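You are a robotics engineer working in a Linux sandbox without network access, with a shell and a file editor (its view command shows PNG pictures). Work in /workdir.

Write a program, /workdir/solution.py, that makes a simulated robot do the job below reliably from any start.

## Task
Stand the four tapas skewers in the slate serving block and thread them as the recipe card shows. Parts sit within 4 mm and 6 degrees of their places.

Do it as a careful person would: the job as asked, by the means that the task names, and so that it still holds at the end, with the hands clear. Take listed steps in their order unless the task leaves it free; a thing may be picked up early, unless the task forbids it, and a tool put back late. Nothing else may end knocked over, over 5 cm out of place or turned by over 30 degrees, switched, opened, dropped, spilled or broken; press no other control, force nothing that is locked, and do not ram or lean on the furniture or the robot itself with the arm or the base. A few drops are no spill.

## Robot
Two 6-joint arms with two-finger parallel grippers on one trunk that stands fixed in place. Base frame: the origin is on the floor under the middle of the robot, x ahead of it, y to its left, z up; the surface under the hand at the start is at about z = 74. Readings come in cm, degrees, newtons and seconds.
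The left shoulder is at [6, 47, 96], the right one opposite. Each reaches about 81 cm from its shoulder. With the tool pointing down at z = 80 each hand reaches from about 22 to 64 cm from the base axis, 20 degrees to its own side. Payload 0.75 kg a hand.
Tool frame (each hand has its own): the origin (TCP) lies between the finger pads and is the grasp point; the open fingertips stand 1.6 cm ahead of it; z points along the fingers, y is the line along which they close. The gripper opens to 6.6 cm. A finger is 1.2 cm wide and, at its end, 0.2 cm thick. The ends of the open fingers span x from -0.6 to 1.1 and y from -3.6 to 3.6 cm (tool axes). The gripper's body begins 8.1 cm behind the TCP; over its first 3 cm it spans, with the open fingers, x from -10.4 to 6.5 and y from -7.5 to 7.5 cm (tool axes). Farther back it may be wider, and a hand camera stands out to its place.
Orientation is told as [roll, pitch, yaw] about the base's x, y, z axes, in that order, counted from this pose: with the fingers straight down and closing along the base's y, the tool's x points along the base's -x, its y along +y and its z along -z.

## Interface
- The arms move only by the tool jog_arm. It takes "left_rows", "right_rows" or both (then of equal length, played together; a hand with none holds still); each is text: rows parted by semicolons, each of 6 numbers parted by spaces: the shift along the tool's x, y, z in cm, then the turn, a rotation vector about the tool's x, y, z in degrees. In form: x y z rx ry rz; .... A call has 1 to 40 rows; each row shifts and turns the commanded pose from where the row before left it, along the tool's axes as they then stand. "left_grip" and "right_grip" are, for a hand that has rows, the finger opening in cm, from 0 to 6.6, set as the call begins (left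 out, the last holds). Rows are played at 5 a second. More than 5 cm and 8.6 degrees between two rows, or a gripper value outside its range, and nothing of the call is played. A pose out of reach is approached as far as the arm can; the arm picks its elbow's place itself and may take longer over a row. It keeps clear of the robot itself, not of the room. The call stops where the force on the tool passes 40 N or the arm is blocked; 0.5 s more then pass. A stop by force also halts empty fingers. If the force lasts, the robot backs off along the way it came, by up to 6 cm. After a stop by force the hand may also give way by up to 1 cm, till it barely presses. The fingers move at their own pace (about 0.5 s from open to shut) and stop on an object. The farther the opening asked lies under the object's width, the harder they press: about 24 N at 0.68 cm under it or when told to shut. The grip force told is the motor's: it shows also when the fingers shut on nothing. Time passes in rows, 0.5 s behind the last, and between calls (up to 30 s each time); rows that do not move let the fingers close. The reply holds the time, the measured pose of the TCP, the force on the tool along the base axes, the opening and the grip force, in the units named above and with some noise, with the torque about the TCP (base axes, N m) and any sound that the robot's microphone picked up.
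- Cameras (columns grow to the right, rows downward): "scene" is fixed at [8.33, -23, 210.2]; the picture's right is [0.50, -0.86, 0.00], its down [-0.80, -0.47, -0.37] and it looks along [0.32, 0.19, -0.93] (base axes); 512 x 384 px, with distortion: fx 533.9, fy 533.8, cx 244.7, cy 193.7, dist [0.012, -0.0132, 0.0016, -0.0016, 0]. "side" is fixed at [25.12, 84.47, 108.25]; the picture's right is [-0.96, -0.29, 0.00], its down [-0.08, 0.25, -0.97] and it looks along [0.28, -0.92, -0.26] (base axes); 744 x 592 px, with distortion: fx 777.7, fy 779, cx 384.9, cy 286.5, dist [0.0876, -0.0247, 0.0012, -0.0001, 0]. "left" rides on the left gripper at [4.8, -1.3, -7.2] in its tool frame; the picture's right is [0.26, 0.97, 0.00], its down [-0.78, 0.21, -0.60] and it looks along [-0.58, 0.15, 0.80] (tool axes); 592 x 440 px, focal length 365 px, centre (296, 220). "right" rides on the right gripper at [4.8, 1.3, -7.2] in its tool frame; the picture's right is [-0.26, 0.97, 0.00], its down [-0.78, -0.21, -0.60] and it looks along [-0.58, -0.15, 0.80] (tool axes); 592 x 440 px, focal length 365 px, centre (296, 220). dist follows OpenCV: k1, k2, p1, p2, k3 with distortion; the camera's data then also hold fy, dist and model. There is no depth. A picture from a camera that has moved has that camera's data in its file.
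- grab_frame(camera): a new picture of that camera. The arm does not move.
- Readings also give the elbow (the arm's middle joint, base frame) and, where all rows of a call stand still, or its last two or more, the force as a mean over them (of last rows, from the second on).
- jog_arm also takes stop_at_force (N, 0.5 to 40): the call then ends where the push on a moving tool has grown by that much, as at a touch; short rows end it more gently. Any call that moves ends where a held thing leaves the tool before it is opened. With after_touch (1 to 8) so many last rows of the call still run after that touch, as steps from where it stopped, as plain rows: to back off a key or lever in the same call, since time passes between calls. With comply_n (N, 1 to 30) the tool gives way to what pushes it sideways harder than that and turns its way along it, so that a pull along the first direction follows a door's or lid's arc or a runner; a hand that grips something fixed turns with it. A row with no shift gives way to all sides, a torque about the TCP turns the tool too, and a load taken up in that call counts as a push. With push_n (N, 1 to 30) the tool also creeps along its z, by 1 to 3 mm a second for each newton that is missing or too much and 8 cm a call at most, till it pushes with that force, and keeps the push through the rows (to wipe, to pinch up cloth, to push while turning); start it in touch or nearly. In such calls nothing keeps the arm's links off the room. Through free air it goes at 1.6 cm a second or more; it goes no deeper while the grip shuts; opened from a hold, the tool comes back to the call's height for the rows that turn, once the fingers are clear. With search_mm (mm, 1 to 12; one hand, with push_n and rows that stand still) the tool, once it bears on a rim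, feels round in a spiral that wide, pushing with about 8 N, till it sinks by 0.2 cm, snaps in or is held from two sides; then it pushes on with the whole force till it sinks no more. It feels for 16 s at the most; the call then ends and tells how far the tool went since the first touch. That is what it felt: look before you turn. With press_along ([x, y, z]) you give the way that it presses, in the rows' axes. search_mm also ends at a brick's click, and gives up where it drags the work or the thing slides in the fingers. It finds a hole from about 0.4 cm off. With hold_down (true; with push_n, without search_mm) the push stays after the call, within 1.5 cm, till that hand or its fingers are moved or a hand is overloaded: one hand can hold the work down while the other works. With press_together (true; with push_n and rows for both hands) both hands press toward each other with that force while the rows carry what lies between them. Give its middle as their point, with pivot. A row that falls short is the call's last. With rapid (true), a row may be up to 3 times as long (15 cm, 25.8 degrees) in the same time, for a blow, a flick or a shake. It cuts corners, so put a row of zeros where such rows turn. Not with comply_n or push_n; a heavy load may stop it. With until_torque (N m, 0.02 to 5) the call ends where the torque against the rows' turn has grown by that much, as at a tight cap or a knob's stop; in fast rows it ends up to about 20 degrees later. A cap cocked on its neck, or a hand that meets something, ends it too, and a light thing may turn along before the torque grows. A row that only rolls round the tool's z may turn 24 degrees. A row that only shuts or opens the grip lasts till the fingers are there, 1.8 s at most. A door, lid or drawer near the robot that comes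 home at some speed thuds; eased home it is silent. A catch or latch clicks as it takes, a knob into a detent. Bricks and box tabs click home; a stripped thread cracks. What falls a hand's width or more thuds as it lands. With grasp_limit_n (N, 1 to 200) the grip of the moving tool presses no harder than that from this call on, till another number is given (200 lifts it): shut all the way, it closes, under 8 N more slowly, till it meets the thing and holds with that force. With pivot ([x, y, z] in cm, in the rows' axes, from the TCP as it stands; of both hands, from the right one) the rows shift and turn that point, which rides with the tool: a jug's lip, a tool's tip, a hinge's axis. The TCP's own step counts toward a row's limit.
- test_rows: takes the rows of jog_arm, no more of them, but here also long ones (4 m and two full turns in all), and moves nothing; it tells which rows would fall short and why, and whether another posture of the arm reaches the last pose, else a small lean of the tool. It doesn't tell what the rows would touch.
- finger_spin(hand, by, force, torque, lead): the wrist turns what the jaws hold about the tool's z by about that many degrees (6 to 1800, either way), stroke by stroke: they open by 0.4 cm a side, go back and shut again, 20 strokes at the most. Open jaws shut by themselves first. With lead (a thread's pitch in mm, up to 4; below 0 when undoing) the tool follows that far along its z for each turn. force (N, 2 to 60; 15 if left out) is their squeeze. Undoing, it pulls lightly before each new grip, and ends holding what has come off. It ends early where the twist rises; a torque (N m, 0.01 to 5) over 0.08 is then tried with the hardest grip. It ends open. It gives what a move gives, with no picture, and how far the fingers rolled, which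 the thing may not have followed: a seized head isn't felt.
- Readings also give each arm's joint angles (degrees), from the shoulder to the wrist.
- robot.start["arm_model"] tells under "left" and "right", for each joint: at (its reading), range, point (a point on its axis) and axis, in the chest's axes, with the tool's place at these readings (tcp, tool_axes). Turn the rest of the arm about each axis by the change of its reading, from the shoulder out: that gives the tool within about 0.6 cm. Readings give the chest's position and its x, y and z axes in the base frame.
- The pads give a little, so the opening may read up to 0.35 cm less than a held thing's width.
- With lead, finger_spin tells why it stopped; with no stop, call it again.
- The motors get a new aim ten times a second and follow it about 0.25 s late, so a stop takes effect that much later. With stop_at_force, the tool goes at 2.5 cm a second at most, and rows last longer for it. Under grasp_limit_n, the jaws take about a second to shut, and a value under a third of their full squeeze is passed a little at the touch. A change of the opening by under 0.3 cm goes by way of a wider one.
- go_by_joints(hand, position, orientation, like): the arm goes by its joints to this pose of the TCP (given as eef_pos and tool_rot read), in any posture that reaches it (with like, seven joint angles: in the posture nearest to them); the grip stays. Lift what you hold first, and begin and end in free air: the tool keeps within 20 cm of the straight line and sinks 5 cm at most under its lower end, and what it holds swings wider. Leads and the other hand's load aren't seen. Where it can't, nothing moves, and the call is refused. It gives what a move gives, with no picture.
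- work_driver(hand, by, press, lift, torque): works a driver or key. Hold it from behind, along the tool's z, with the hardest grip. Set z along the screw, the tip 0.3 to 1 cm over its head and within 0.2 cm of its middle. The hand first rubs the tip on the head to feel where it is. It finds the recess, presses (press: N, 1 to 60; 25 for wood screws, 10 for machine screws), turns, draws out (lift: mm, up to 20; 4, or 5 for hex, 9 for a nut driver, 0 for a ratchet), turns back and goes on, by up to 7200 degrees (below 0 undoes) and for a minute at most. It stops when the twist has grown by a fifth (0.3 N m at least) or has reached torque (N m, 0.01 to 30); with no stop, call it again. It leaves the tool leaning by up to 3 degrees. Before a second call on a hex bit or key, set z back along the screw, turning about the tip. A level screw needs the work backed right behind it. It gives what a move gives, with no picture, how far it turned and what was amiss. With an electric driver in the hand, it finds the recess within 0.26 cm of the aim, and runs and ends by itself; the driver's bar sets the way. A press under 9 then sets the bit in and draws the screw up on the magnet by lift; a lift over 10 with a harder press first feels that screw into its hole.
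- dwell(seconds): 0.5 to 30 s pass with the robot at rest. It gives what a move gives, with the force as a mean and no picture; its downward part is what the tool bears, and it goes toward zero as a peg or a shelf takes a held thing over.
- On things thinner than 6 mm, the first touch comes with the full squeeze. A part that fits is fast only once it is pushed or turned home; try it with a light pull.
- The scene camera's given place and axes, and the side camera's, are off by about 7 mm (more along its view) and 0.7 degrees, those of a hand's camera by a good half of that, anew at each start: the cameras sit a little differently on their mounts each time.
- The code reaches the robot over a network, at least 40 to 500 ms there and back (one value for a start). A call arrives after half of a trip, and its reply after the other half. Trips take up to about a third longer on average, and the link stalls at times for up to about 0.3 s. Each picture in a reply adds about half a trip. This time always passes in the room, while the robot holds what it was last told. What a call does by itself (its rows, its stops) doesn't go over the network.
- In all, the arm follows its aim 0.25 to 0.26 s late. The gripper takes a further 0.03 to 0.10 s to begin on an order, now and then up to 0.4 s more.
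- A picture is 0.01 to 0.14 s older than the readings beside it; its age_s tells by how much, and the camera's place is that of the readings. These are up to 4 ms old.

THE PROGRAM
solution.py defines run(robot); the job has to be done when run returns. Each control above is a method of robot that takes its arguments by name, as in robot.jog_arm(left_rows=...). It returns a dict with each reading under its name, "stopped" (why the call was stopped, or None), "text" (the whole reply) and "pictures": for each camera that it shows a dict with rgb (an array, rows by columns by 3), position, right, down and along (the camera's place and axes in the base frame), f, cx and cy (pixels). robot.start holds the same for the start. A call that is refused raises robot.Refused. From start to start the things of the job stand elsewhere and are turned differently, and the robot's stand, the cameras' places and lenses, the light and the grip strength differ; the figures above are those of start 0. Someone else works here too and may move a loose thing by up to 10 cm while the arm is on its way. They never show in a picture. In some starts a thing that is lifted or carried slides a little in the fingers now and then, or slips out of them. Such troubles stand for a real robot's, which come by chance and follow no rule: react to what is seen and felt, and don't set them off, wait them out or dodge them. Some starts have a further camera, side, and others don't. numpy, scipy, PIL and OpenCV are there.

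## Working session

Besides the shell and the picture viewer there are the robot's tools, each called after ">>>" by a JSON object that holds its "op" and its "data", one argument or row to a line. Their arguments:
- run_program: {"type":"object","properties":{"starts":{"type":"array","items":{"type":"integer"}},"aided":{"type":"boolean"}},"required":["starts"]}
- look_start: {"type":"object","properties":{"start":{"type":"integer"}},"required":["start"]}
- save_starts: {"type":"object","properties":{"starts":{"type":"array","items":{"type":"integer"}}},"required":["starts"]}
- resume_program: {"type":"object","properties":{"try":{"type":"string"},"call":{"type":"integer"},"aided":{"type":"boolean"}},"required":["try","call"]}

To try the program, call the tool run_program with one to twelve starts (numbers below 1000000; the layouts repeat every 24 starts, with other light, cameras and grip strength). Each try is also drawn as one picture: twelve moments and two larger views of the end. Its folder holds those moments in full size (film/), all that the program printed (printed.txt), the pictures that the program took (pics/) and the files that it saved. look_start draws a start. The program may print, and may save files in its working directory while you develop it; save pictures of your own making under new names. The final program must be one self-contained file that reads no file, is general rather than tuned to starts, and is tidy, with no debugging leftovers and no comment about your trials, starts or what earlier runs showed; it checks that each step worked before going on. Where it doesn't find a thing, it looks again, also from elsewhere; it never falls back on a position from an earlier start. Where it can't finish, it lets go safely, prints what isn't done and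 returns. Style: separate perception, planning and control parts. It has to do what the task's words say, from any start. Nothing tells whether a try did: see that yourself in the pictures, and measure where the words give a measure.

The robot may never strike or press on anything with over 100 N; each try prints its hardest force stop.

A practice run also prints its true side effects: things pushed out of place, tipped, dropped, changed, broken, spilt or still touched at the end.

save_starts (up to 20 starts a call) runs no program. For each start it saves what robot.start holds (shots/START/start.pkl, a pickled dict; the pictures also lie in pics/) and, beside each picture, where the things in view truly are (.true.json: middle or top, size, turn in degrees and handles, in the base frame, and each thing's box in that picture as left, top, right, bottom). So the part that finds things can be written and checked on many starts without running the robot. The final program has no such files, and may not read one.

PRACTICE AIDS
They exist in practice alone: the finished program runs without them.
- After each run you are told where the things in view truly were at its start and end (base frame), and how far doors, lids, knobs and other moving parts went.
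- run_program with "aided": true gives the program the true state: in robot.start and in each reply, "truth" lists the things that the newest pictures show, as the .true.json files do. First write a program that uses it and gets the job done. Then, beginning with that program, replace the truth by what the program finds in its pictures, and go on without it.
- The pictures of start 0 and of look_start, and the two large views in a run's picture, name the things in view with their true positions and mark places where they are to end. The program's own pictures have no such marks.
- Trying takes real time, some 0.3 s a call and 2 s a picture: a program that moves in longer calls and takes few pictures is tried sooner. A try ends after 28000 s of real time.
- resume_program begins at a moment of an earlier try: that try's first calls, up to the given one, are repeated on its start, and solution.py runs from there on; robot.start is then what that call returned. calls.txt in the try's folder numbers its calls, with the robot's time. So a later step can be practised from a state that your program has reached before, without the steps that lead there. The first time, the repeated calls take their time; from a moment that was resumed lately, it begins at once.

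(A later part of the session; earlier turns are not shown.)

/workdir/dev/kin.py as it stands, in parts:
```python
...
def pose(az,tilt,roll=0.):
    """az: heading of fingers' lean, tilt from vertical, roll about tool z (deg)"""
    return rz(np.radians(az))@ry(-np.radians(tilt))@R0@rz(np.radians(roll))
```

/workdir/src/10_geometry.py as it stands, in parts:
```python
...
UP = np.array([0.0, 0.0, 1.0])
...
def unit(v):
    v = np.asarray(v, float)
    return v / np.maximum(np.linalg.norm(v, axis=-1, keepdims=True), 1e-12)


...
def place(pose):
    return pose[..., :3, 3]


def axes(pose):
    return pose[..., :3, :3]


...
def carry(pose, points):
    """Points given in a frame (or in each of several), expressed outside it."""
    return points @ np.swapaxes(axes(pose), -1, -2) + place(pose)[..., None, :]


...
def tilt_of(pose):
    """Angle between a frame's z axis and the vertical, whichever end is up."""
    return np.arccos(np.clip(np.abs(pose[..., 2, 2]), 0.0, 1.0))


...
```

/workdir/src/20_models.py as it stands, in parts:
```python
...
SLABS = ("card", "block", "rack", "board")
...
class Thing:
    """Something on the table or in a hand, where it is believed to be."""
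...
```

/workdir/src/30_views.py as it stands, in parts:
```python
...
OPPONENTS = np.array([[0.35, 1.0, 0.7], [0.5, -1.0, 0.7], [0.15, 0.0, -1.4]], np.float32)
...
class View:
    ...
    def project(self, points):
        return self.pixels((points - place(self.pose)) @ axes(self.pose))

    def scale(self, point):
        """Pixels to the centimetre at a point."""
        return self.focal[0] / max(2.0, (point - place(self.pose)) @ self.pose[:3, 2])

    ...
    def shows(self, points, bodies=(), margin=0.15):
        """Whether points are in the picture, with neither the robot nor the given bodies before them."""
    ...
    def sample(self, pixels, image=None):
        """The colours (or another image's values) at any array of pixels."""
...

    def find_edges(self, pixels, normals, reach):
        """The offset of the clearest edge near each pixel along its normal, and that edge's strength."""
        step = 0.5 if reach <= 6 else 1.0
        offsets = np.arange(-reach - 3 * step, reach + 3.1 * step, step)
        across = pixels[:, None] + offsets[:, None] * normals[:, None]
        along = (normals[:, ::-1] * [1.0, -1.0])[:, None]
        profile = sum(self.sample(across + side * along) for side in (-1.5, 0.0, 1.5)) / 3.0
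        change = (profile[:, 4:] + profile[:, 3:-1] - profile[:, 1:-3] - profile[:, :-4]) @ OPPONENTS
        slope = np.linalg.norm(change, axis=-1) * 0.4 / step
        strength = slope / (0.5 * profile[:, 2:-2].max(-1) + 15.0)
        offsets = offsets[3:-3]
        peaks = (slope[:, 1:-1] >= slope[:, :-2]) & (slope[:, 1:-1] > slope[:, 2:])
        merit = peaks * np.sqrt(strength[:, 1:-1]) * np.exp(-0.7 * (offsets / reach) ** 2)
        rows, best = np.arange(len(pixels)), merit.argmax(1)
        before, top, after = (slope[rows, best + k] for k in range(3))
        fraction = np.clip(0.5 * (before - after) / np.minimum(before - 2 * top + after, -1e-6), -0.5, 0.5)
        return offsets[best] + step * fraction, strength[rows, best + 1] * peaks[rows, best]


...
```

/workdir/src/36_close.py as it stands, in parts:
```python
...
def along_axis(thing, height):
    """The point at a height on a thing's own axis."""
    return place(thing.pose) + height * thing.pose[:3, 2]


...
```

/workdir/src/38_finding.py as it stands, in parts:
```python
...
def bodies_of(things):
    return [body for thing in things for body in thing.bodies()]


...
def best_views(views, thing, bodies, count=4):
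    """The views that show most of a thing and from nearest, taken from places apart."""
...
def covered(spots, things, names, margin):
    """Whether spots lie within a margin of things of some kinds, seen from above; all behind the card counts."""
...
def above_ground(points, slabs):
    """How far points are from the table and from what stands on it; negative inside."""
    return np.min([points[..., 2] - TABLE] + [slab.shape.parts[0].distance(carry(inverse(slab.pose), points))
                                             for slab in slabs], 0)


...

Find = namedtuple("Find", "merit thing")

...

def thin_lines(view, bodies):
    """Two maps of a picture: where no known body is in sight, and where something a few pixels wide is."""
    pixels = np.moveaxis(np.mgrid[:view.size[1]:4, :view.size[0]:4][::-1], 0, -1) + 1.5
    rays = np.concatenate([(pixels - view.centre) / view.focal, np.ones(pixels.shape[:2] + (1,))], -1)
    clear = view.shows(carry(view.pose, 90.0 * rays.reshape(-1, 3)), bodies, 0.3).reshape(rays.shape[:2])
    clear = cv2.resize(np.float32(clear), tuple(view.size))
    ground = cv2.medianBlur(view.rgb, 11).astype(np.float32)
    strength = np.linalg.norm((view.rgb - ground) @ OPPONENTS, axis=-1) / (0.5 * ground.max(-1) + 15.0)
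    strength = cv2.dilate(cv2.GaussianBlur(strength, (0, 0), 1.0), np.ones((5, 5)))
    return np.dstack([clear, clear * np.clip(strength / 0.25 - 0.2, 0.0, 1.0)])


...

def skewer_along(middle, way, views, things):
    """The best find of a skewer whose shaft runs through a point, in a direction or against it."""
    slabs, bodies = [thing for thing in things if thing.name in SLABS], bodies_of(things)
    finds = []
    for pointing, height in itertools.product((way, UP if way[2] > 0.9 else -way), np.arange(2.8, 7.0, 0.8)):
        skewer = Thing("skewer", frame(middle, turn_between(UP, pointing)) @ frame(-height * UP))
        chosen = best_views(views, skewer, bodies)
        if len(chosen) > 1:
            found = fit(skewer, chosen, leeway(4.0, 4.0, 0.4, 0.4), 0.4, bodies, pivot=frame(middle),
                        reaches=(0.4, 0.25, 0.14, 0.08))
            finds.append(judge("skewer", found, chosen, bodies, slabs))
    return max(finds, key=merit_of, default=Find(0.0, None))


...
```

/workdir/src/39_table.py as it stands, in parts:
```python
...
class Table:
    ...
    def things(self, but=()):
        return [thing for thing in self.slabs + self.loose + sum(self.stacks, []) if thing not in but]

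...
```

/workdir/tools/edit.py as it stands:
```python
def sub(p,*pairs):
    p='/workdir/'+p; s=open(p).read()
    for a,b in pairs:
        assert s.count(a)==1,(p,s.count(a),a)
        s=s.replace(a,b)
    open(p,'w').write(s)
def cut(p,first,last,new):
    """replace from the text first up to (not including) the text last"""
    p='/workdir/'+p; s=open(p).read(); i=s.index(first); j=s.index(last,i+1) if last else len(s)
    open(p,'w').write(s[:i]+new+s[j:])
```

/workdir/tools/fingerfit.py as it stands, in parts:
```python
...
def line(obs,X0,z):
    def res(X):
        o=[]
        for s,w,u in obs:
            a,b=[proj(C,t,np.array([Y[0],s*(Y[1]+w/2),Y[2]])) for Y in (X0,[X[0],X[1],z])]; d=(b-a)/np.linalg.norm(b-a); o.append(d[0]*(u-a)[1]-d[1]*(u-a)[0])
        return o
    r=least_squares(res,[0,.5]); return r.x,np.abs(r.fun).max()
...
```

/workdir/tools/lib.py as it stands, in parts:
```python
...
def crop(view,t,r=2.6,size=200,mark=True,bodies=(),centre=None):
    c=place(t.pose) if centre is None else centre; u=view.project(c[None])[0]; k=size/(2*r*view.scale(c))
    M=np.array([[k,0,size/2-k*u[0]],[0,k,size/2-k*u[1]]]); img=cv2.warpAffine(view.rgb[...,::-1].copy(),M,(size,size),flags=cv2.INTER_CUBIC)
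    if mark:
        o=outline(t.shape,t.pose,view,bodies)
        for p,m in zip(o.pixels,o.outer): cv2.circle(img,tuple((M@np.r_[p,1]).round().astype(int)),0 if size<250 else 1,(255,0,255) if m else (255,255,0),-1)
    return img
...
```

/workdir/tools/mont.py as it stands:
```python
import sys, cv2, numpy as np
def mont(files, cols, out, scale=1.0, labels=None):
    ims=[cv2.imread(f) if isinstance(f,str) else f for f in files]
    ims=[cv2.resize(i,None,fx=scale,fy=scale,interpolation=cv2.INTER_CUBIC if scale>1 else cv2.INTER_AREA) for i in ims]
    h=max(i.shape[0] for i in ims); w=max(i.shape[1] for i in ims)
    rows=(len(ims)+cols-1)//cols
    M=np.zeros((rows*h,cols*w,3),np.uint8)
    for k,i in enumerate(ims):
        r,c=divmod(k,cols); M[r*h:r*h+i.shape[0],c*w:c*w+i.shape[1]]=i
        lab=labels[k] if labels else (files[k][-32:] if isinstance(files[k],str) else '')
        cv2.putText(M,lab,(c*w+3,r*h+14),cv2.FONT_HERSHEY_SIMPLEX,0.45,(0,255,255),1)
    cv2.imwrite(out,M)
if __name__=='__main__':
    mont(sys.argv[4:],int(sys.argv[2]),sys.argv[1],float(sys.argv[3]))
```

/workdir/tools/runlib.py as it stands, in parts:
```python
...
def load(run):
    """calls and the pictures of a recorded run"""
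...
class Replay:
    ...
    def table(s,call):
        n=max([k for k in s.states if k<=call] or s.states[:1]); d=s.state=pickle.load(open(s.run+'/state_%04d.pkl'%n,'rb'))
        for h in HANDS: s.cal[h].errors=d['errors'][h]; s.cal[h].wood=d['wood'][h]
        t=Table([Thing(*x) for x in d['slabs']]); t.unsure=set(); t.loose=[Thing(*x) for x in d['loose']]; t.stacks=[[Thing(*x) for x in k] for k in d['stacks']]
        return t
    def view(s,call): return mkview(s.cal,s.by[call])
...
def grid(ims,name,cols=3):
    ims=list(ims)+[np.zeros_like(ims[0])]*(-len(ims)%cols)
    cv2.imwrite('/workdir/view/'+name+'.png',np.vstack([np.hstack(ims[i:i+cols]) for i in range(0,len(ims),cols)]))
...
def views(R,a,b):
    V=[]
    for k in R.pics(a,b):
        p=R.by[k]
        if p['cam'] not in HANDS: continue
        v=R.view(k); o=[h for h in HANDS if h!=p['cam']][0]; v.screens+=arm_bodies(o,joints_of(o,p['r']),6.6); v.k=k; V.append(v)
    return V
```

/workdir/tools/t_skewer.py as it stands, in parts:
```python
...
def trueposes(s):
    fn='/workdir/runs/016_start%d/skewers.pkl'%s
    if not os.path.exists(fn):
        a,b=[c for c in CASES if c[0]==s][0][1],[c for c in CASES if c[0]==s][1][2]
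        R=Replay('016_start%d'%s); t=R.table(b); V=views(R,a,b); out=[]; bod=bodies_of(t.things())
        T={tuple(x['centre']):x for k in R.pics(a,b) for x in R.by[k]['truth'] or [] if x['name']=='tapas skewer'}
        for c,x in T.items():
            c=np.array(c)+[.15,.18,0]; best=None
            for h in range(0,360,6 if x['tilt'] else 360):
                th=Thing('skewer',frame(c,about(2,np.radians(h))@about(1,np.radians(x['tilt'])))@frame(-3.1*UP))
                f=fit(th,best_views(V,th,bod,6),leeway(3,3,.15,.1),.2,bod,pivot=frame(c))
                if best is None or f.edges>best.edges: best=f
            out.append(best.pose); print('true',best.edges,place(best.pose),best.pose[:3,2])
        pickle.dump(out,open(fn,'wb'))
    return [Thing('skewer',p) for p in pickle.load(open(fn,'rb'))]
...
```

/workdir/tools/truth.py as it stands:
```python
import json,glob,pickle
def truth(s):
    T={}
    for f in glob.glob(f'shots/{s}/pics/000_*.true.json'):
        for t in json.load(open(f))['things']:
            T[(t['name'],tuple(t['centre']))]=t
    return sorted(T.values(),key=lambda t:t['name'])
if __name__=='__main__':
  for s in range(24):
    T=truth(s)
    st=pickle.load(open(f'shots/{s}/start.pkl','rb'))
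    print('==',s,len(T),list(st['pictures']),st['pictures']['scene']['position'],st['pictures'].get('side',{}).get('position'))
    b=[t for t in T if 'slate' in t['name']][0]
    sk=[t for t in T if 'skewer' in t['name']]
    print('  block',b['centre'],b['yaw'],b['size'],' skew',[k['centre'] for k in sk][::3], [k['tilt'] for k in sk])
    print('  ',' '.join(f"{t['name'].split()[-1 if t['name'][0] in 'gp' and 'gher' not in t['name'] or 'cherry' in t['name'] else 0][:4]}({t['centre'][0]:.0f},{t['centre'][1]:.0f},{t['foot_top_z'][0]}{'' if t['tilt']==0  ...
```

```bash
cd /workdir; cat tools/lib.py; (time ./py tools/t_skewer.py 0 > /tmp/s0.txt 2>&1 &  ./py tools/t_skewer.py 1 > /tmp/s1.txt 2>&1; wait); cat /tmp/s0.txt /tmp/s1.txt
```

```text
import glob,sys,pickle,json,time,os
sys.path.insert(0,'/workdir/tools')
for _f in sorted(glob.glob('/workdir/src/*.py')): exec(compile(open(_f).read(),_f,'exec'))
from mont import mont
from truth import truth
np.set_printoptions(precision=2,suppress=True,linewidth=200)
def start(s): return pickle.load(open(f'/workdir/shots/{s}/start.pkl','rb'))
def oldrun(run):
    L=pickle.load(open(run+'/log.pkl','rb')); out=[]
    files=[f for f in sorted(glob.glob(run+'/pics/*.png')) if '/000_' not in f]
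    for e in L:
        if e['kind']!='pic': continue
        for c,cam in e['r']['cams'].items():
            out.append(dict(cam=c,tag=e['tag'],r=e['r'],file=files[len(out)],meta=cam))
    return out
def picture(p): return dict(p['meta'],rgb=cv2.imread(p['file'])[...,::-1])
def draw(view,things,img=None,z=1,bodies=()):
    img=cv2.resize(view.rgb[...,::-1],None,fx=z,fy=z,interpolation=cv2.INTER_CUBIC) if img is None else img
    for t in things:
        o=outline(t.shape,t.pose,view,bodies)
        for p,m in zip(o.pixels,o.outer): cv2.circle(img,tuple(((p+.5)*z-.5).round().astype(int)),1 if z>1 else 0,(255,0,255) if m else (255,255,0),-1)
    return img
def crop(view,t,r=2.6,size=200,mark=True,bodies=(),centre=None):
    c=place(t.pose) if centre is None else centre; u=view.project(c[None])[0]; k=size/(2*r*view.scale(c))
    M=np.array([[k,0,size/2-k*u[0]],[0,k,size/2-k*u[1]]]); img=cv2.warpAffine(view.rgb[...,::-1].copy(),M,(size,size),flags=cv2.INTER_CUBIC)
    if mark:
        o=outline(t.shape,t.pose,view,bodies)
        for p,m in zip(o.pixels,o.outer): cv2.circle(img,tuple((M@np.r_[p,1]).round().astype(int)),0 if size<250 else 1,(255,0,255) if m else (255,255,0),-1)
    return img
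SHORT={'slate serving block':'block','tapas skewer':'skewer','chorizo slice':'chorizo','manchego cube':'manchego','green olive':'olive','gherkin chunk':'gherkin','pearl onion':'onion','cherry tomato':'tomato'}
def truethings(T):
    out=[]
    for t in T:
        n=SHORT[t['name']]; c=np.array(t['centre'],float)
        if n=='block': c[2]-=1.7
        if n=='skewer': c[2]-=3.1
        th=Thing(n,frame(c,about(2,np.radians(t['yaw'])))); th.tilt=t['tilt']; out.append(th)
    return out
4 154 [46.  1. 75.] t89 WRONG 34s 64 35 5 62 0 0 19 34 25 0 0 42 42 38
4 154 [46. -4. 74.] t89 ok 32s *59 5 0 42 0 34 25 0 0 56 42 38 29 44
4 154 [ 50. -11.  76.] t59 NONE 30s 5 44 3 0 0 34 25 0 0 25 *45 30 42 38
4 154 [54.  6. 80.] t0 ok 18s 0 *88
4 207 [46.  1. 75.] t89 WRONG 34s 65 19 0 49 32 20 0 5 *45 0 27 23 22 0
4 207 [46. -4. 74.] t89 NONE 34s 19 0 49 32 20 0 5 0 27 23 22 0 29 0
4 207 [ 50. -11.  76.] t59 NONE 33s 19 0 49 32 20 0 5 0 27 23 38 22 20 25
4 207 [54.  6. 80.] t0 ok 18s *0 0 *90
9 148 [55.  2. 80.] t0 ok 17s *92
9 148 [61.  1. 75.] t90 NONE 29s 0 37 *40 0 26 49 24 0 0 24 0 0 42 22
9 148 [ 62. -12.  75.] t89 ok 30s *58 0 37 38 0 26 49 24 0 0 24 0 0 42
9 148 [69. -7. 75.] t90 NONE 30s 0 37 0 26 49 24 0 0 24 0 0 42 22 38
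12 199 [57.  4. 78.] t90 ok 19s *80
12 199 [58. -5. 75.] t89 WRONG 31s 0 26 29 55 23 0 0 0 19 0 0 35 0 0
12 199 [57. -2. 78.] t89 NONE 30s *49 0 24 0 26 0 29 0 0 0 0 19 0 0
12 199 [ 61. -11.  75.] t88 ok 32s *62 0 26 50 29 0 0 19 0 0 0 35 0 0
12 150 [57.  4. 78.] t90 ok 17s *82
12 150 [58. -5. 75.] t89 NONE 35s 0 0 0 0 0 0 48 0 31 0 0 0 0 0
12 150 [57. -2. 78.] t89 NONE 33s 0 0 0 0 0 2 0 48 0 0 0 0 0 0
12 150 [ 61. -11.  75.] t88 ok 31s *59 0 0 0 0 0 0 48 0 0 0 39 0 0
9 198 [55.  2. 80.] t0 ok 17s *83
9 198 [61.  1. 75.] t90 ok 35s *69 41 31 40 43 13 49 28 0 4 26 41 0 31
9 198 [ 62. -12.  75.] t89 NONE 34s *47 41 31 40 43 49 28 0 4 26 41 0 36 0
9 198 [69. -7. 75.] t90 ok 36s 41 31 44 40 43 *65 49 1 28 0 4 26 29 41
real	5m40.643s
user	5m31.576s
sys	0m4.665s
```

```bash
cd /workdir; cat > tools/_a.py <<'EOF'
from runlib import *
ims=[]
for s,a,b in [(4,207,256),(9,148,197),(12,150,198)]:
    R=Replay('016_start%d'%s); t=R.table(b); V=views(R,a,b); S=[Thing('skewer',p) for p in pickle.load(open(R.run+'/skewers.pkl','rb'))]
    print(len(V))
    for k in S:
        if tilt_of(k.pose)<.3: continue
        for v in best_views(V,k,bodies_of(t.things()),3):
            im=crop(v,k,8,260,False,centre=along_axis(k,3.1)); cv2.putText(im,'%d %d %.0f'%(s,v.k,v.scale(place(k.pose))),(4,16),0,.5,(0,255,255),1); ims.append(im)
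grid(ims,'a',6)
EOF
./py tools/_a.py
```

```text
24
24
23
```

View /workdir/view/a.png

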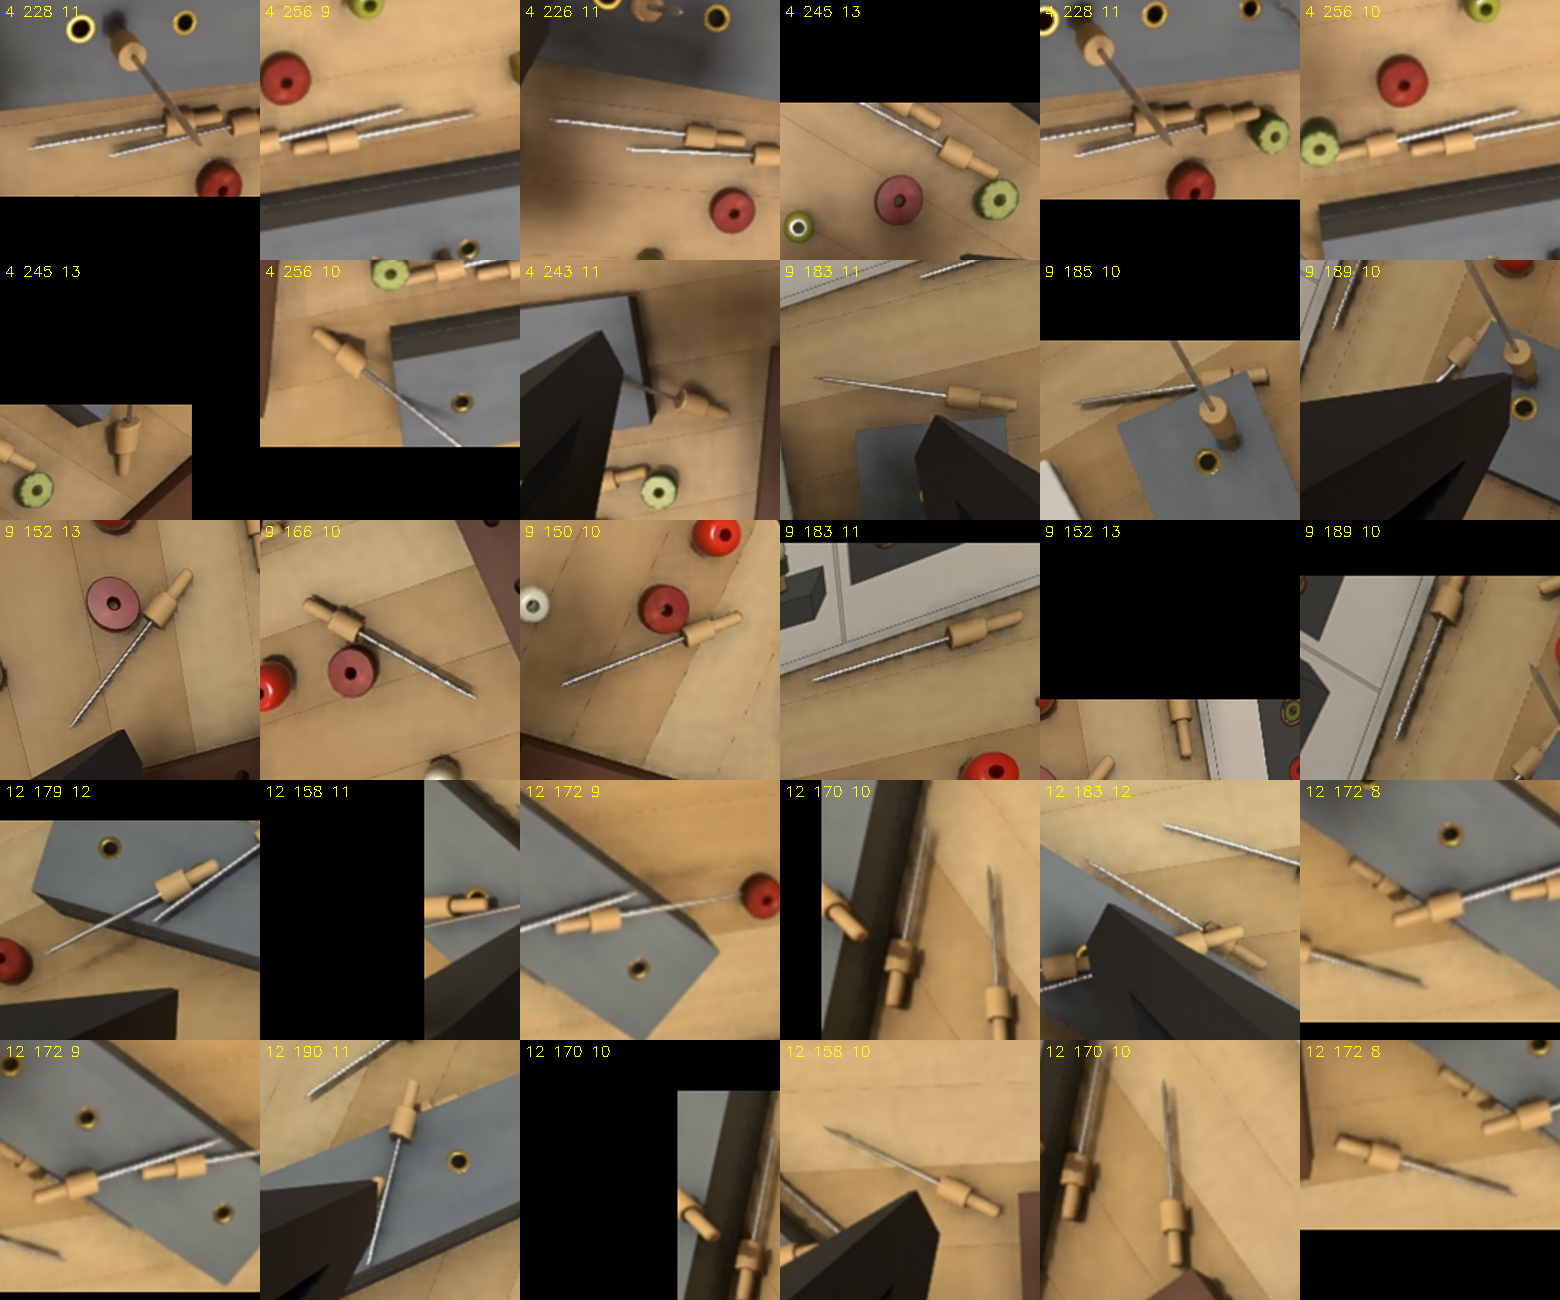

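```bash
cd /workdir; cp -r src keep/src_020; cat > tools/_e.py <<'EOF'
from edit import *
cut('src/38_finding.py','def thin_lines(view, bodies):','def skewer_along(','''def line_shown(view, ends, bodies):
    """For points spread along a line between two ends: whether the view has each in sight, and a thin line there."""
    points = np.linspace(*ends, 16)
    pixels = view.project(points)
    seen = view.shows(points, bodies, 0.05) * min(1.0, np.linalg.norm(pixels[-1] - pixels[0]) / 60.0) ** 2
    return seen, seen * view.thin_line(pixels, 0.15 * view.scale(points[8]))


def shaft_shown(ends, views, bodies):
    """From 0 to 1: whether some views show a thin line all the way between two ends."""
    seen, shown = np.sum([line_shown(view, ends, bodies) for view in views], 0)
    return np.mean(shown / (seen + 0.2))


def thin_lines(view, bodies):
    """The sight lines to both ends of the clearest thin lines that a view shows beside some bodies."""
    ground = cv2.medianBlur(view.rgb, 11).astype(np.float32)
    standing_out = np.linalg.norm((view.rgb - ground) @ OPPONENTS, axis=-1) > 0.15 * (0.5 * ground.max(-1) + 15.0)
    found = cv2.HoughLinesP(np.uint8(standing_out), 1.0, np.radians(1.0), 20, minLineLength=25, maxLineGap=3)
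    lines = []
    for ends in () if found is None else found.reshape(-1, 2, 2):
        rays = unit(np.column_stack([(ends - view.centre) / view.focal, np.ones(2)])) @ axes(view.pose).T
        far = place(view.pose) + np.linspace(*rays, 16) * 90.0
        lines.append((view.shows(far, bodies, 0.3) @ view.thin_line(view.project(far), 1.5) / 16, rays, ends))
    return lines


def shaft_guesses(views, things, count):
    """The middles and directions of the likeliest shafts anywhere on the table, at whichever slant."""
    return []


''')
sub('src/30_views.py',('''    def find_edges(self, pixels, normals, reach):''','''    def thin_line(self, pixels, half_width):
        """From 0 to 1 for pixels in a row: whether a line runs by each that differs from both its sides."""
        along = unit(pixels[-1] - pixels[0])
        across = pixels[:, None] + np.arange(-2.5, 2.6, 0.5)[:, None] * along[::-1] * [1.0, -1.0]
        side = (half_width + 2.0) * along[::-1] * [1.0, -1.0]
        left, middle, right = (sum(self.sample(across + k * side + step * along) for step in (-1.5, 0.0, 1.5)) / 3.0
                               for k in (-1, 0, 1))
        rise = np.sum(((middle - left) @ OPPONENTS) * ((middle - right) @ OPPONENTS), -1)
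        strength = np.sqrt(np.maximum(rise, 0.0)) / (0.25 * (left + right).max(-1) + 15.0)
        return np.clip(strength.max(1) / 0.15 - 0.5, 0.0, 1.0)

    def find_edges(self, pixels, normals, reach):'''))
EOF
python3 tools/_e.py; cat > tools/_a.py <<'EOF'
from runlib import *
print(cv2.__version__)
ims=[]
for s,a,b,ks in [(4,207,256,(228,256,243)),(9,148,197,(183,189,152)),(12,150,198,(172,170,190))]:
    R=Replay('016_start%d'%s); t=R.table(b); V=views(R,a,b); S=[Thing('skewer',p) for p in pickle.load(open(R.run+'/skewers.pkl','rb'))]
    bodies = bodies_of([thing for thing in t.things() if thing.name == "card" or thing.name not in SLABS])
    for v in V:
        if v.k not in ks: continue
        t0=time.time(); L=thin_lines(v,bodies); print(len(L),sum(l[0]>.6 for l in L),'%.2f'%(time.time()-t0))
        im=v.rgb[...,::-1].copy()
        for m,r,e in L:
            if m>.6: cv2.line(im,tuple(e[0]),tuple(e[1]),(255,0,255) if m>.85 else (255,255,0),1)
        ims.append(im)
    for k in S: print(s,'%.2f'%shaft_shown(carry(k.pose,np.outer([1.3,8.5],UP)),best_views(V,k,bodies_of(t.things()),4),bodies_of(t.things())),'%.2f'%shaft_shown(carry(k.pose,np.outer([1.3,8.5],UP)),V,bodies_of(t.things())))
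grid(ims,'a',3)
EOF
./py tools/_a.py
```

```text
4.12.0
108 42 0.12
54 24 0.08
59 41 0.09
4 0.94 0.93
4 0.94 0.94
4 0.89 0.90
4 0.79 0.79
81 26 0.09
72 24 0.09
57 21 0.08
9 0.87 0.87
9 0.92 0.94
9 0.94 0.96
9 0.91 0.92
69 37 0.09
68 44 0.10
63 24 0.08
12 0.94 0.95
12 0.78 0.84
12 0.91 0.91
12 0.93 0.95
```

View /workdir/view/a.png

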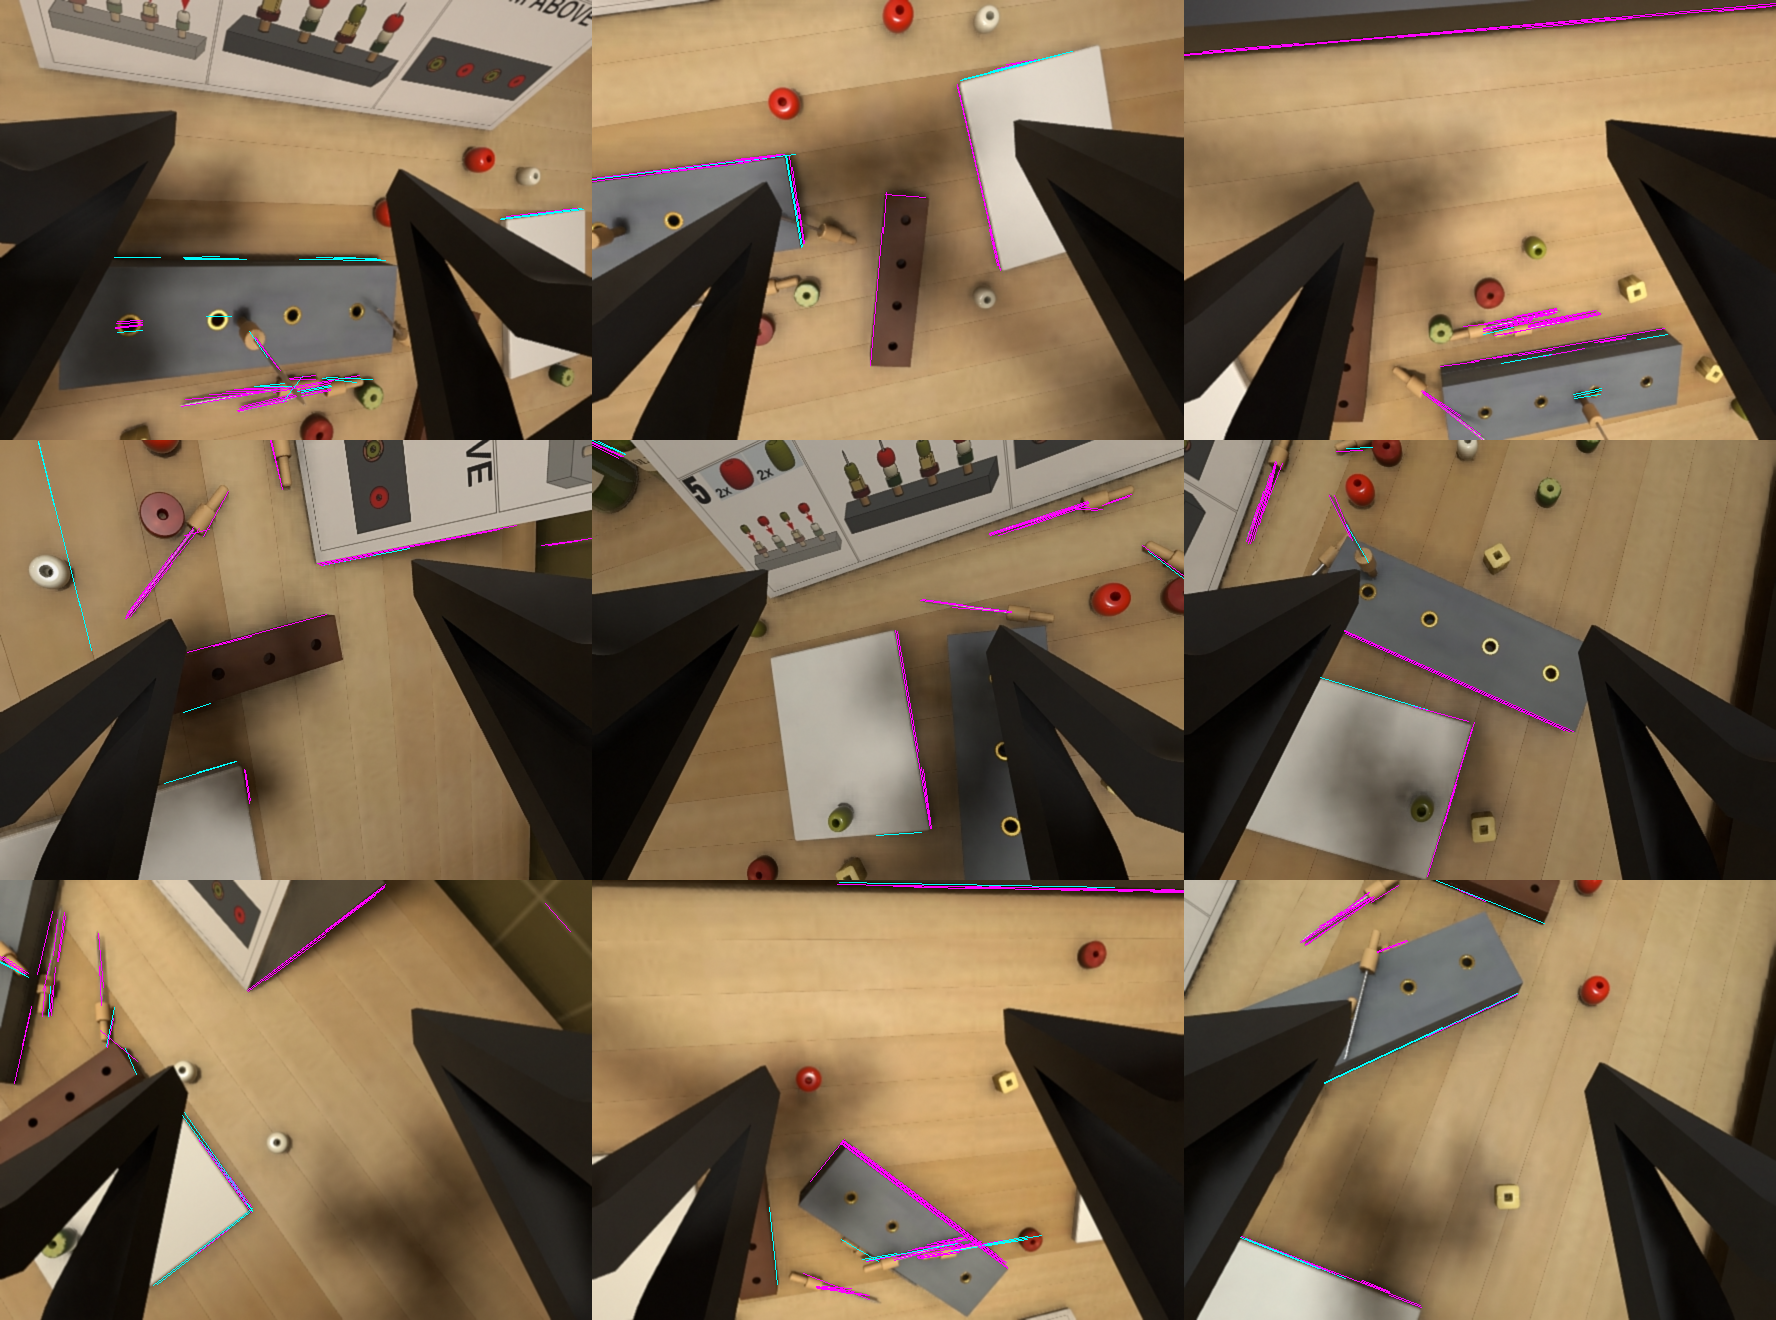

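```bash
cd /workdir; cat > tools/_e.py <<'EOF'
from edit import *
cut('src/30_views.py','    def thin_line(self','    def find_edges(','''    def thin_line(self, pixels):
        """From 0 to 1 for rows of pixels: whether a line a few pixels wide runs by each, along its row."""
        along = unit(pixels[..., -1:, :] - pixels[..., :1, :])[..., None, :]
        across = pixels[..., None, :] + np.arange(-6.0, 6.1)[:, None] * along[..., ::-1] * [1.0, -1.0]
        profile = sum(self.sample(across + step * along) for step in (-1.5, 0.0, 1.5)) / 3.0
        left, middle, right = profile[..., :-8, :], profile[..., 4:-4, :], profile[..., 8:, :]
        rise = np.sum(((middle - left) @ OPPONENTS) * ((middle - right) @ OPPONENTS), -1)
        strength = np.sqrt(np.maximum(rise, 0.0)) / (0.25 * (left + right).max(-1) + 15.0)
        return np.clip(strength.max(-1) / 0.15 - 0.5, 0.0, 1.0)

''')
cut('src/38_finding.py','def line_shown(view','def skewer_along(','''def thin_lines(view, bodies):
    """The sight lines to both ends of each thin line that a view shows beside some bodies."""
    ground = cv2.medianBlur(view.rgb, 11).astype(np.float32)
    standing_out = np.linalg.norm((view.rgb - ground) @ OPPONENTS, axis=-1) > 0.15 * (0.5 * ground.max(-1) + 15.0)
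    ends = cv2.HoughLinesP(np.uint8(standing_out), 1.0, np.radians(1.0), 20, minLineLength=25, maxLineGap=3)
    ends = np.reshape([] if ends is None else ends, (-1, 2, 2))
    rays = unit(np.dstack([(ends - view.centre) / view.focal, np.ones(ends.shape[:2])])) @ axes(view.pose).T
    far = place(view.pose) + 90.0 * np.linspace(rays[:, 0], rays[:, 1], 16, axis=1)
    return rays[np.mean(view.shows(far, bodies, 0.3) * view.thin_line(view.project(far)), 1) > 0.7]


def triangulate(eye, rays, other_eye, other_rays):
    """The stretches in space that a line from one eye can have in common with a line from another."""
    planes = unit(np.cross(other_rays[:, 0], other_rays[:, 1]))
    slopes = np.einsum("aei,bi->abe", rays, planes)
    depths = (planes @ (other_eye - eye))[:, None] / np.where(np.abs(slopes) < 0.15, np.inf, slopes)
    line, other = np.nonzero(np.all((depths > 8.0) & (depths < 60.0), -1))
    ends = eye + depths[line, other, :, None] * rays[line]
    points = np.linspace(ends[:, 0], ends[:, 1], 16, axis=1)
    sides = np.cross(other_rays[other], planes[other, None]) * [[-1.0], [1.0]]
    common = np.all(np.einsum("npi,nei->npe", points - other_eye, sides) > 0.0, -1)
    first, last, rows = common.argmax(1), 15 - common[:, ::-1].argmax(1), np.arange(len(points))
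    return np.stack([points[rows, first], points[rows, last]], 1)[common.sum(1) > 5]


def shaft_guesses(views, things, count):
    """The middles and directions of the likeliest shafts anywhere on the table, at whichever slant."""
    slabs = [thing for thing in things if thing.name in SLABS]
    bodies = bodies_of([thing for thing in things if thing.name == "card" or thing not in slabs])
    lines = [(place(view.pose), thin_lines(view, bodies)) for view in views]
    ends = np.concatenate([np.zeros((0, 2, 3))] + [triangulate(*one, *other) for one, other in itertools.combinations(lines, 2)])
    lengths, heights = np.linalg.norm(ends[:, 1] - ends[:, 0], axis=1), above_ground(ends, slabs)
    keep = ((lengths > 2.5) & (lengths < 13.0) & (heights.min(1) > 0.0) & (heights.min(1) < 5.0) & (heights.mean(1) > 0.3)
            & ~covered(ends, slabs, ("card",), 0.0).any(1))
    ends, lengths = ends[keep], lengths[keep]
    merits = shaft_shown(ends, views, bodies_of(things)) * np.minimum(1.0, 0.6 + lengths / 15.0)
    guesses = []
    while len(guesses) < count and merits.max(initial=0.0) > 0.4:
        middle, way = ends[merits.argmax()].mean(0), unit(np.subtract(*ends[merits.argmax()]))
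        guesses.append((middle, way * np.sign(way[2])))
        merits[np.linalg.norm(np.cross(ends - middle, way), axis=2).max(1) < 0.8] = 0.0
    return guesses


''')
sub('src/38_finding.py',('''Find = namedtuple("Find", "merit thing")''','''def shaft_shown(ends, views, bodies):
    """From 0 to 1 for pairs of ends: whether some views show a thin line all the way between them."""
    points, seen, shown = np.linspace(ends[:, 0], ends[:, 1], 12, axis=1), 0.0, 0.0
    for view in views:
        pixels = view.project(points)
        length = np.linalg.norm(pixels[:, -1:] - pixels[:, :1], axis=2) / np.linalg.norm(points[:, -1:] - points[:, :1], axis=2)
        weights = view.shows(points, bodies, 0.05) * np.minimum(1.0, length / 9.0) ** 2
        some = weights.any(1)
        seen, shown = seen + weights, shown + np.zeros(weights.shape)
        shown[some] += weights[some] * view.thin_line(pixels[some])
    return np.mean(shown / (seen + 0.2), 1)


Find = namedtuple("Find", "merit thing")'''))
EOF
python3 tools/_e.py; cat > tools/_a.py <<'EOF'
from runlib import *
import lib
_s=shaft_shown; N=[]
def s2(e,V,b): r=_s(e,V,b); N[:]=[e,r.copy()]; return r
lib.shaft_shown=s2
CASES=[(4,154,206),(4,207,256),(9,148,197),(9,198,246),(12,150,198),(12,199,247)]
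for s,a,b in CASES:
    R=Replay('016_start%d'%s); t=R.table(b); V=views(R,a,b); S=[Thing('skewer',p) for p in pickle.load(open(R.run+'/skewers.pkl','rb'))]
    things=[x for x in t.things() if x.name!='skewer']
    t0=time.time(); G=shaft_guesses(V,things,14); print(s,a,len(N[0]),'%.1fs'%(time.time()-t0))
    for m,w in G:
        d=[(np.linalg.norm(np.cross(m-place(k.pose),k.pose[:3,2])),np.degrees(np.arccos(abs(w@k.pose[:3,2]))),(m-place(k.pose))@k.pose[:3,2],i) for i,k in enumerate(S)]
        j=np.linalg.norm(N[0].mean(1)-m,axis=1).argmin()
        print('   ',m,w,'%.2f L%.1f'%(N[1][j],np.linalg.norm(N[0][j,0]-N[0][j,1])),' '.join('<< d%.2f a%.0f h%.1f #%d'%x for x in d if x[0]<1.2 and -3<x[2]<10))
EOF
./py tools/_a.py
```

```text
4 154 440 2.1s
    [46.74  5.99 74.4 ] [ 0.04 -1.    0.01] 0.97 L6.2 << d0.43 a2 h5.4 #0
    [45.42  0.03 74.41] [-0.04 -1.    0.07] 0.95 L6.2 << d1.10 a5 h-0.6 #0 << d0.13 a9 h4.1 #1
    [46.52  4.27 74.92] [-0.1  -0.96  0.26] 0.95 L5.8 << d0.21 a17 h3.6 #0
    [45.22 -0.3  75.29] [-0.1  -0.93  0.36] 0.93 L6.2 << d0.79 a25 h3.8 #1
    [45.05 -0.19 76.06] [-0.01  0.99  0.14] 0.93 L6.2 
    [46.43  5.87 74.96] [-0.06 -0.98  0.17] 0.92 L7.8 << d0.23 a11 h5.2 #0
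    [45.33  1.9  74.9 ] [ 0.02 -0.97  0.25] 0.94 L5.7 << d1.17 a15 h1.3 #0 << d0.34 a16 h6.0 #1
    [45.27 -0.3  75.07] [-0.03 -1.    0.02] 0.93 L5.7 << d0.57 a7 h3.8 #1
    [17.63 41.45 76.49] [0.01 1.   0.05] 0.90 L6.9 
    [45.39  1.95 74.47] [-0.08  0.99  0.15] 0.96 L5.0 << d1.12 a9 h1.3 #0 << d0.16 a8 h6.1 #1
    [46.32  4.23 74.92] [-0.06  0.97  0.24] 0.90 L6.3 << d0.26 a14 h3.6 #0
    [17.47 41.59 75.67] [0.02 0.99 0.12] 0.89 L7.0 
    [ 85.74 -79.21  79.37] [-0.99  0.04  0.09] 0.89 L9.0 
    [ 58.47 -39.99  74.53] [0.99 0.11 0.  ] 0.88 L8.9 
4 207 519 1.8s
    [46.28  5.29 74.58] [ 0.03 -1.    0.04] 0.94 L6.5 << d0.25 a3 h4.6 #0
    [45.25  0.86 74.64] [-0.03  1.    0.09] 0.94 L7.1 << d0.13 a6 h5.0 #1
    [45.9   1.85 75.92] [-0.06  1.    0.06] 0.92 L6.1 
    [45.43 -0.39 75.06] [ 0.06 -1.    0.03] 0.94 L5.1 << d1.13 a4 h-1.0 #0 << d0.52 a3 h3.7 #1
    [ 62.74 -30.65  74.58] [-0.09  0.99  0.05] 0.96 L4.3 
    [39.77 37.54 75.55] [0.99 0.14 0.06] 0.83 L5.6 
    [ 59.65 -67.08  78.66] [-1.   -0.04  0.04] 0.91 L4.2 
    [ 47.06 -41.26  75.42] [0.99 0.06 0.09] 0.88 L4.1 
    [47.04  3.4  78.07] [-0.02  1.    0.06] 0.95 L3.1 
    [ 57.73 -66.77  79.14] [0.98 0.17 0.12] 0.91 L3.4 
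    [45.54  2.72 75.36] [ 0.15 -0.96  0.25] 0.94 L2.9 << d1.15 a17 h2.1 #0 << d0.86 a16 h6.8 #1
    [ 59.15 -67.22  77.89] [1.   0.04 0.01] 0.94 L2.8 
    [46.81  5.48 75.55] [ 0.11 -0.98  0.19] 0.74 L8.4 << d0.89 a13 h4.8 #0
    [47.62  0.17 77.22] [-0.    1.    0.03] 0.76 L5.3 
9 148 501 1.8s
    [ 59.05 -15.17  74.65] [0.71 0.7  0.  ] 0.95 L6.1 << d0.14 a1 h4.0 #2
    [ 59.06 -15.18  75.15] [0.71 0.7  0.11] 0.95 L5.6 << d0.64 a5 h4.0 #2
    [68.55 -1.6  74.87] [-0.01 -0.98  0.18] 0.92 L6.8 << d0.33 a10 h5.6 #3
    [68.15 -1.85 75.54] [ 0.07 -1.    0.06] 0.91 L6.1 << d1.10 a4 h5.4 #3
    [ 42.6  -36.96  75.61] [-0.01  1.    0.02] 0.90 L7.6 
    [62.86  6.5  74.5 ] [-0.37 -0.91  0.18] 0.96 L5.1 << d0.06 a10 h6.1 #1
    [62.41  5.35 74.62] [0.34 0.94 0.05] 0.90 L8.5 << d0.06 a4 h4.8 #1
    [63.51 61.75 78.64] [1.   0.01 0.  ] 0.88 L5.8 
    [61.59  3.92 75.05] [0.28 0.95 0.14] 0.90 L5.3 << d0.54 a10 h3.2 #1
    [61.51 17.49 75.44] [-0.01 -1.    0.08] 0.84 L8.3 
    [ 65.52 -25.63  75.16] [0.99 0.08 0.07] 0.95 L3.8 
    [ 55.16 -77.58  77.25] [0.34 0.67 0.66] 0.79 L7.1 
    [ 81.25 -17.25  88.43] [-0.53  0.    0.84] 0.86 L4.8 
    [55.3   2.16 83.39] [-0.06 -0.11  0.99] 0.83 L5.1 << d0.17 a7 h3.0 #0
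9 198 467 1.8s
    [ 58.02 -16.23  74.43] [0.73 0.68 0.02] 0.96 L6.7 << d0.08 a1 h5.5 #2
    [62.49  5.76 74.41] [0.36 0.93 0.06] 0.95 L7.5 << d0.17 a4 h5.3 #1
    [68.63 -2.33 74.5 ] [-0.06  1.    0.06] 0.95 L6.2 << d0.18 a4 h4.9 #3
    [62.28  5.16 75.15] [0.36 0.93 0.02] 0.95 L7.0 << d0.60 a2 h4.6 #1
    [68.75 -2.66 75.24] [ 0.03 -1.    0.06] 0.94 L6.7 << d0.62 a4 h4.6 #3
    [ 58.41 -15.73  74.99] [-0.74 -0.67  0.04] 0.92 L7.7 << d0.49 a4 h4.9 #2
    [ 61.84 -38.47  75.51] [ 0.02 -1.    0.03] 0.92 L6.6 
    [68.63 -3.23 75.84] [-0.06  1.    0.05] 0.92 L6.7 
    [57.35 26.41 75.19] [-0.98  0.02  0.19] 0.89 L7.1 
    [55.23  1.98 84.3 ] [-0.04 -0.06  1.  ] 0.87 L5.8 << d0.05 a4 h3.9 #0
    [17.63 10.8  75.96] [0.05 0.97 0.22] 0.94 L4.2 
    [ 51.84 -46.63  74.83] [-1.   -0.02  0.1 ] 0.82 L6.3 
    [17.83 11.03 77.09] [0.05 0.98 0.21] 0.94 L4.0 
    [ 42.7  -38.05  75.33] [-0.03 -0.99  0.12] 0.76 L6.9 
12 150 554 2.0s
    [63.88 -6.04 74.44] [0.48 0.88 0.04] 0.97 L6.0 << d0.29 a1 h6.0 #3
    [ 53.28 -19.41  75.2 ] [-1.   -0.02  0.02] 0.96 L7.9 
    [ 53.2  -19.39  74.55] [-1.   -0.03  0.08] 0.96 L9.7 
    [ 47.51 -36.73  74.6 ] [-1.    0.01  0.04] 0.92 L8.4 
    [57.11  8.25 77.79] [-0.09  0.99  0.09] 0.91 L6.1 << d0.27 a7 h3.9 #0
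    [63.82 -6.37 74.66] [-0.54 -0.82  0.18] 0.91 L5.9 << d0.13 a12 h5.7 #3
    [ 46.64 -19.39  74.54] [-0.98 -0.07  0.19] 0.95 L4.4 
    [ 54.39 -69.93  78.61] [1.   0.02 0.06] 0.90 L4.8 
    [61.88 -0.64 74.53] [-0.67 -0.72  0.19] 0.88 L4.9 << d0.20 a12 h6.1 #1
    [62.81 -7.84 74.84] [0.42 0.89 0.19] 0.81 L5.9 << d0.17 a10 h3.9 #3
    [17.82 37.59 76.96] [ 0.02 -1.    0.06] 0.80 L12.7 
    [ 52.22 -69.05  74.9 ] [-0.99  0.06  0.09] 0.89 L4.3 
    [ 55.78 -70.35  77.66] [1.   0.02 0.08] 0.86 L4.7 
    [57.04  8.17 78.4 ] [-0.08  0.96  0.25] 0.93 L3.6 << d0.34 a15 h3.9 #0
12 199 636 1.9s
    [63.7  -6.36 74.36] [0.45 0.89 0.01] 0.97 L6.0 << d0.36 a3 h5.6 #3
    [57.02  8.4  78.11] [ 0.03 -1.    0.04] 0.93 L6.3 << d0.07 a3 h4.1 #0
    [61.53 -1.17 74.4 ] [0.63 0.77 0.12] 0.94 L5.6 << d0.32 a7 h5.5 #1
    [17.73 44.23 76.9 ] [0.01 1.   0.01] 0.91 L12.6 
    [57.02  9.32 78.33] [-0.06  0.99  0.15] 0.91 L5.9 << d0.27 a9 h5.0 #0
    [17.92 -8.88 76.97] [0.   1.   0.01] 0.90 L5.8 
    [61.27 -1.48 74.62] [-0.69 -0.71  0.14] 0.87 L6.8 << d0.12 a9 h5.1 #1
    [61.58 29.94 74.72] [-0.02 -1.    0.01] 0.85 L7.5 
    [ 61.9  -30.46  74.98] [ 0.01 -1.    0.01] 0.84 L10.4 
    [59.97 -1.44 76.11] [-0.67 -0.74  0.06] 0.83 L6.1 
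    [63.23 -6.96 75.  ] [0.42 0.9  0.11] 0.83 L7.6 << d0.32 a7 h4.9 #3
    [56.37  2.14 78.03] [-0.17  0.98  0.07] 0.83 L6.9 << d0.78 a10 h-2.2 #0 << d0.29 a4 h4.7 #2
    [ 61.8  -26.22  75.62] [-0.01 -1.    0.06] 0.83 L5.7 
    [ 57.57 -63.99  78.48] [ 1.   -0.01  0.02] 0.80 L8.7 
```

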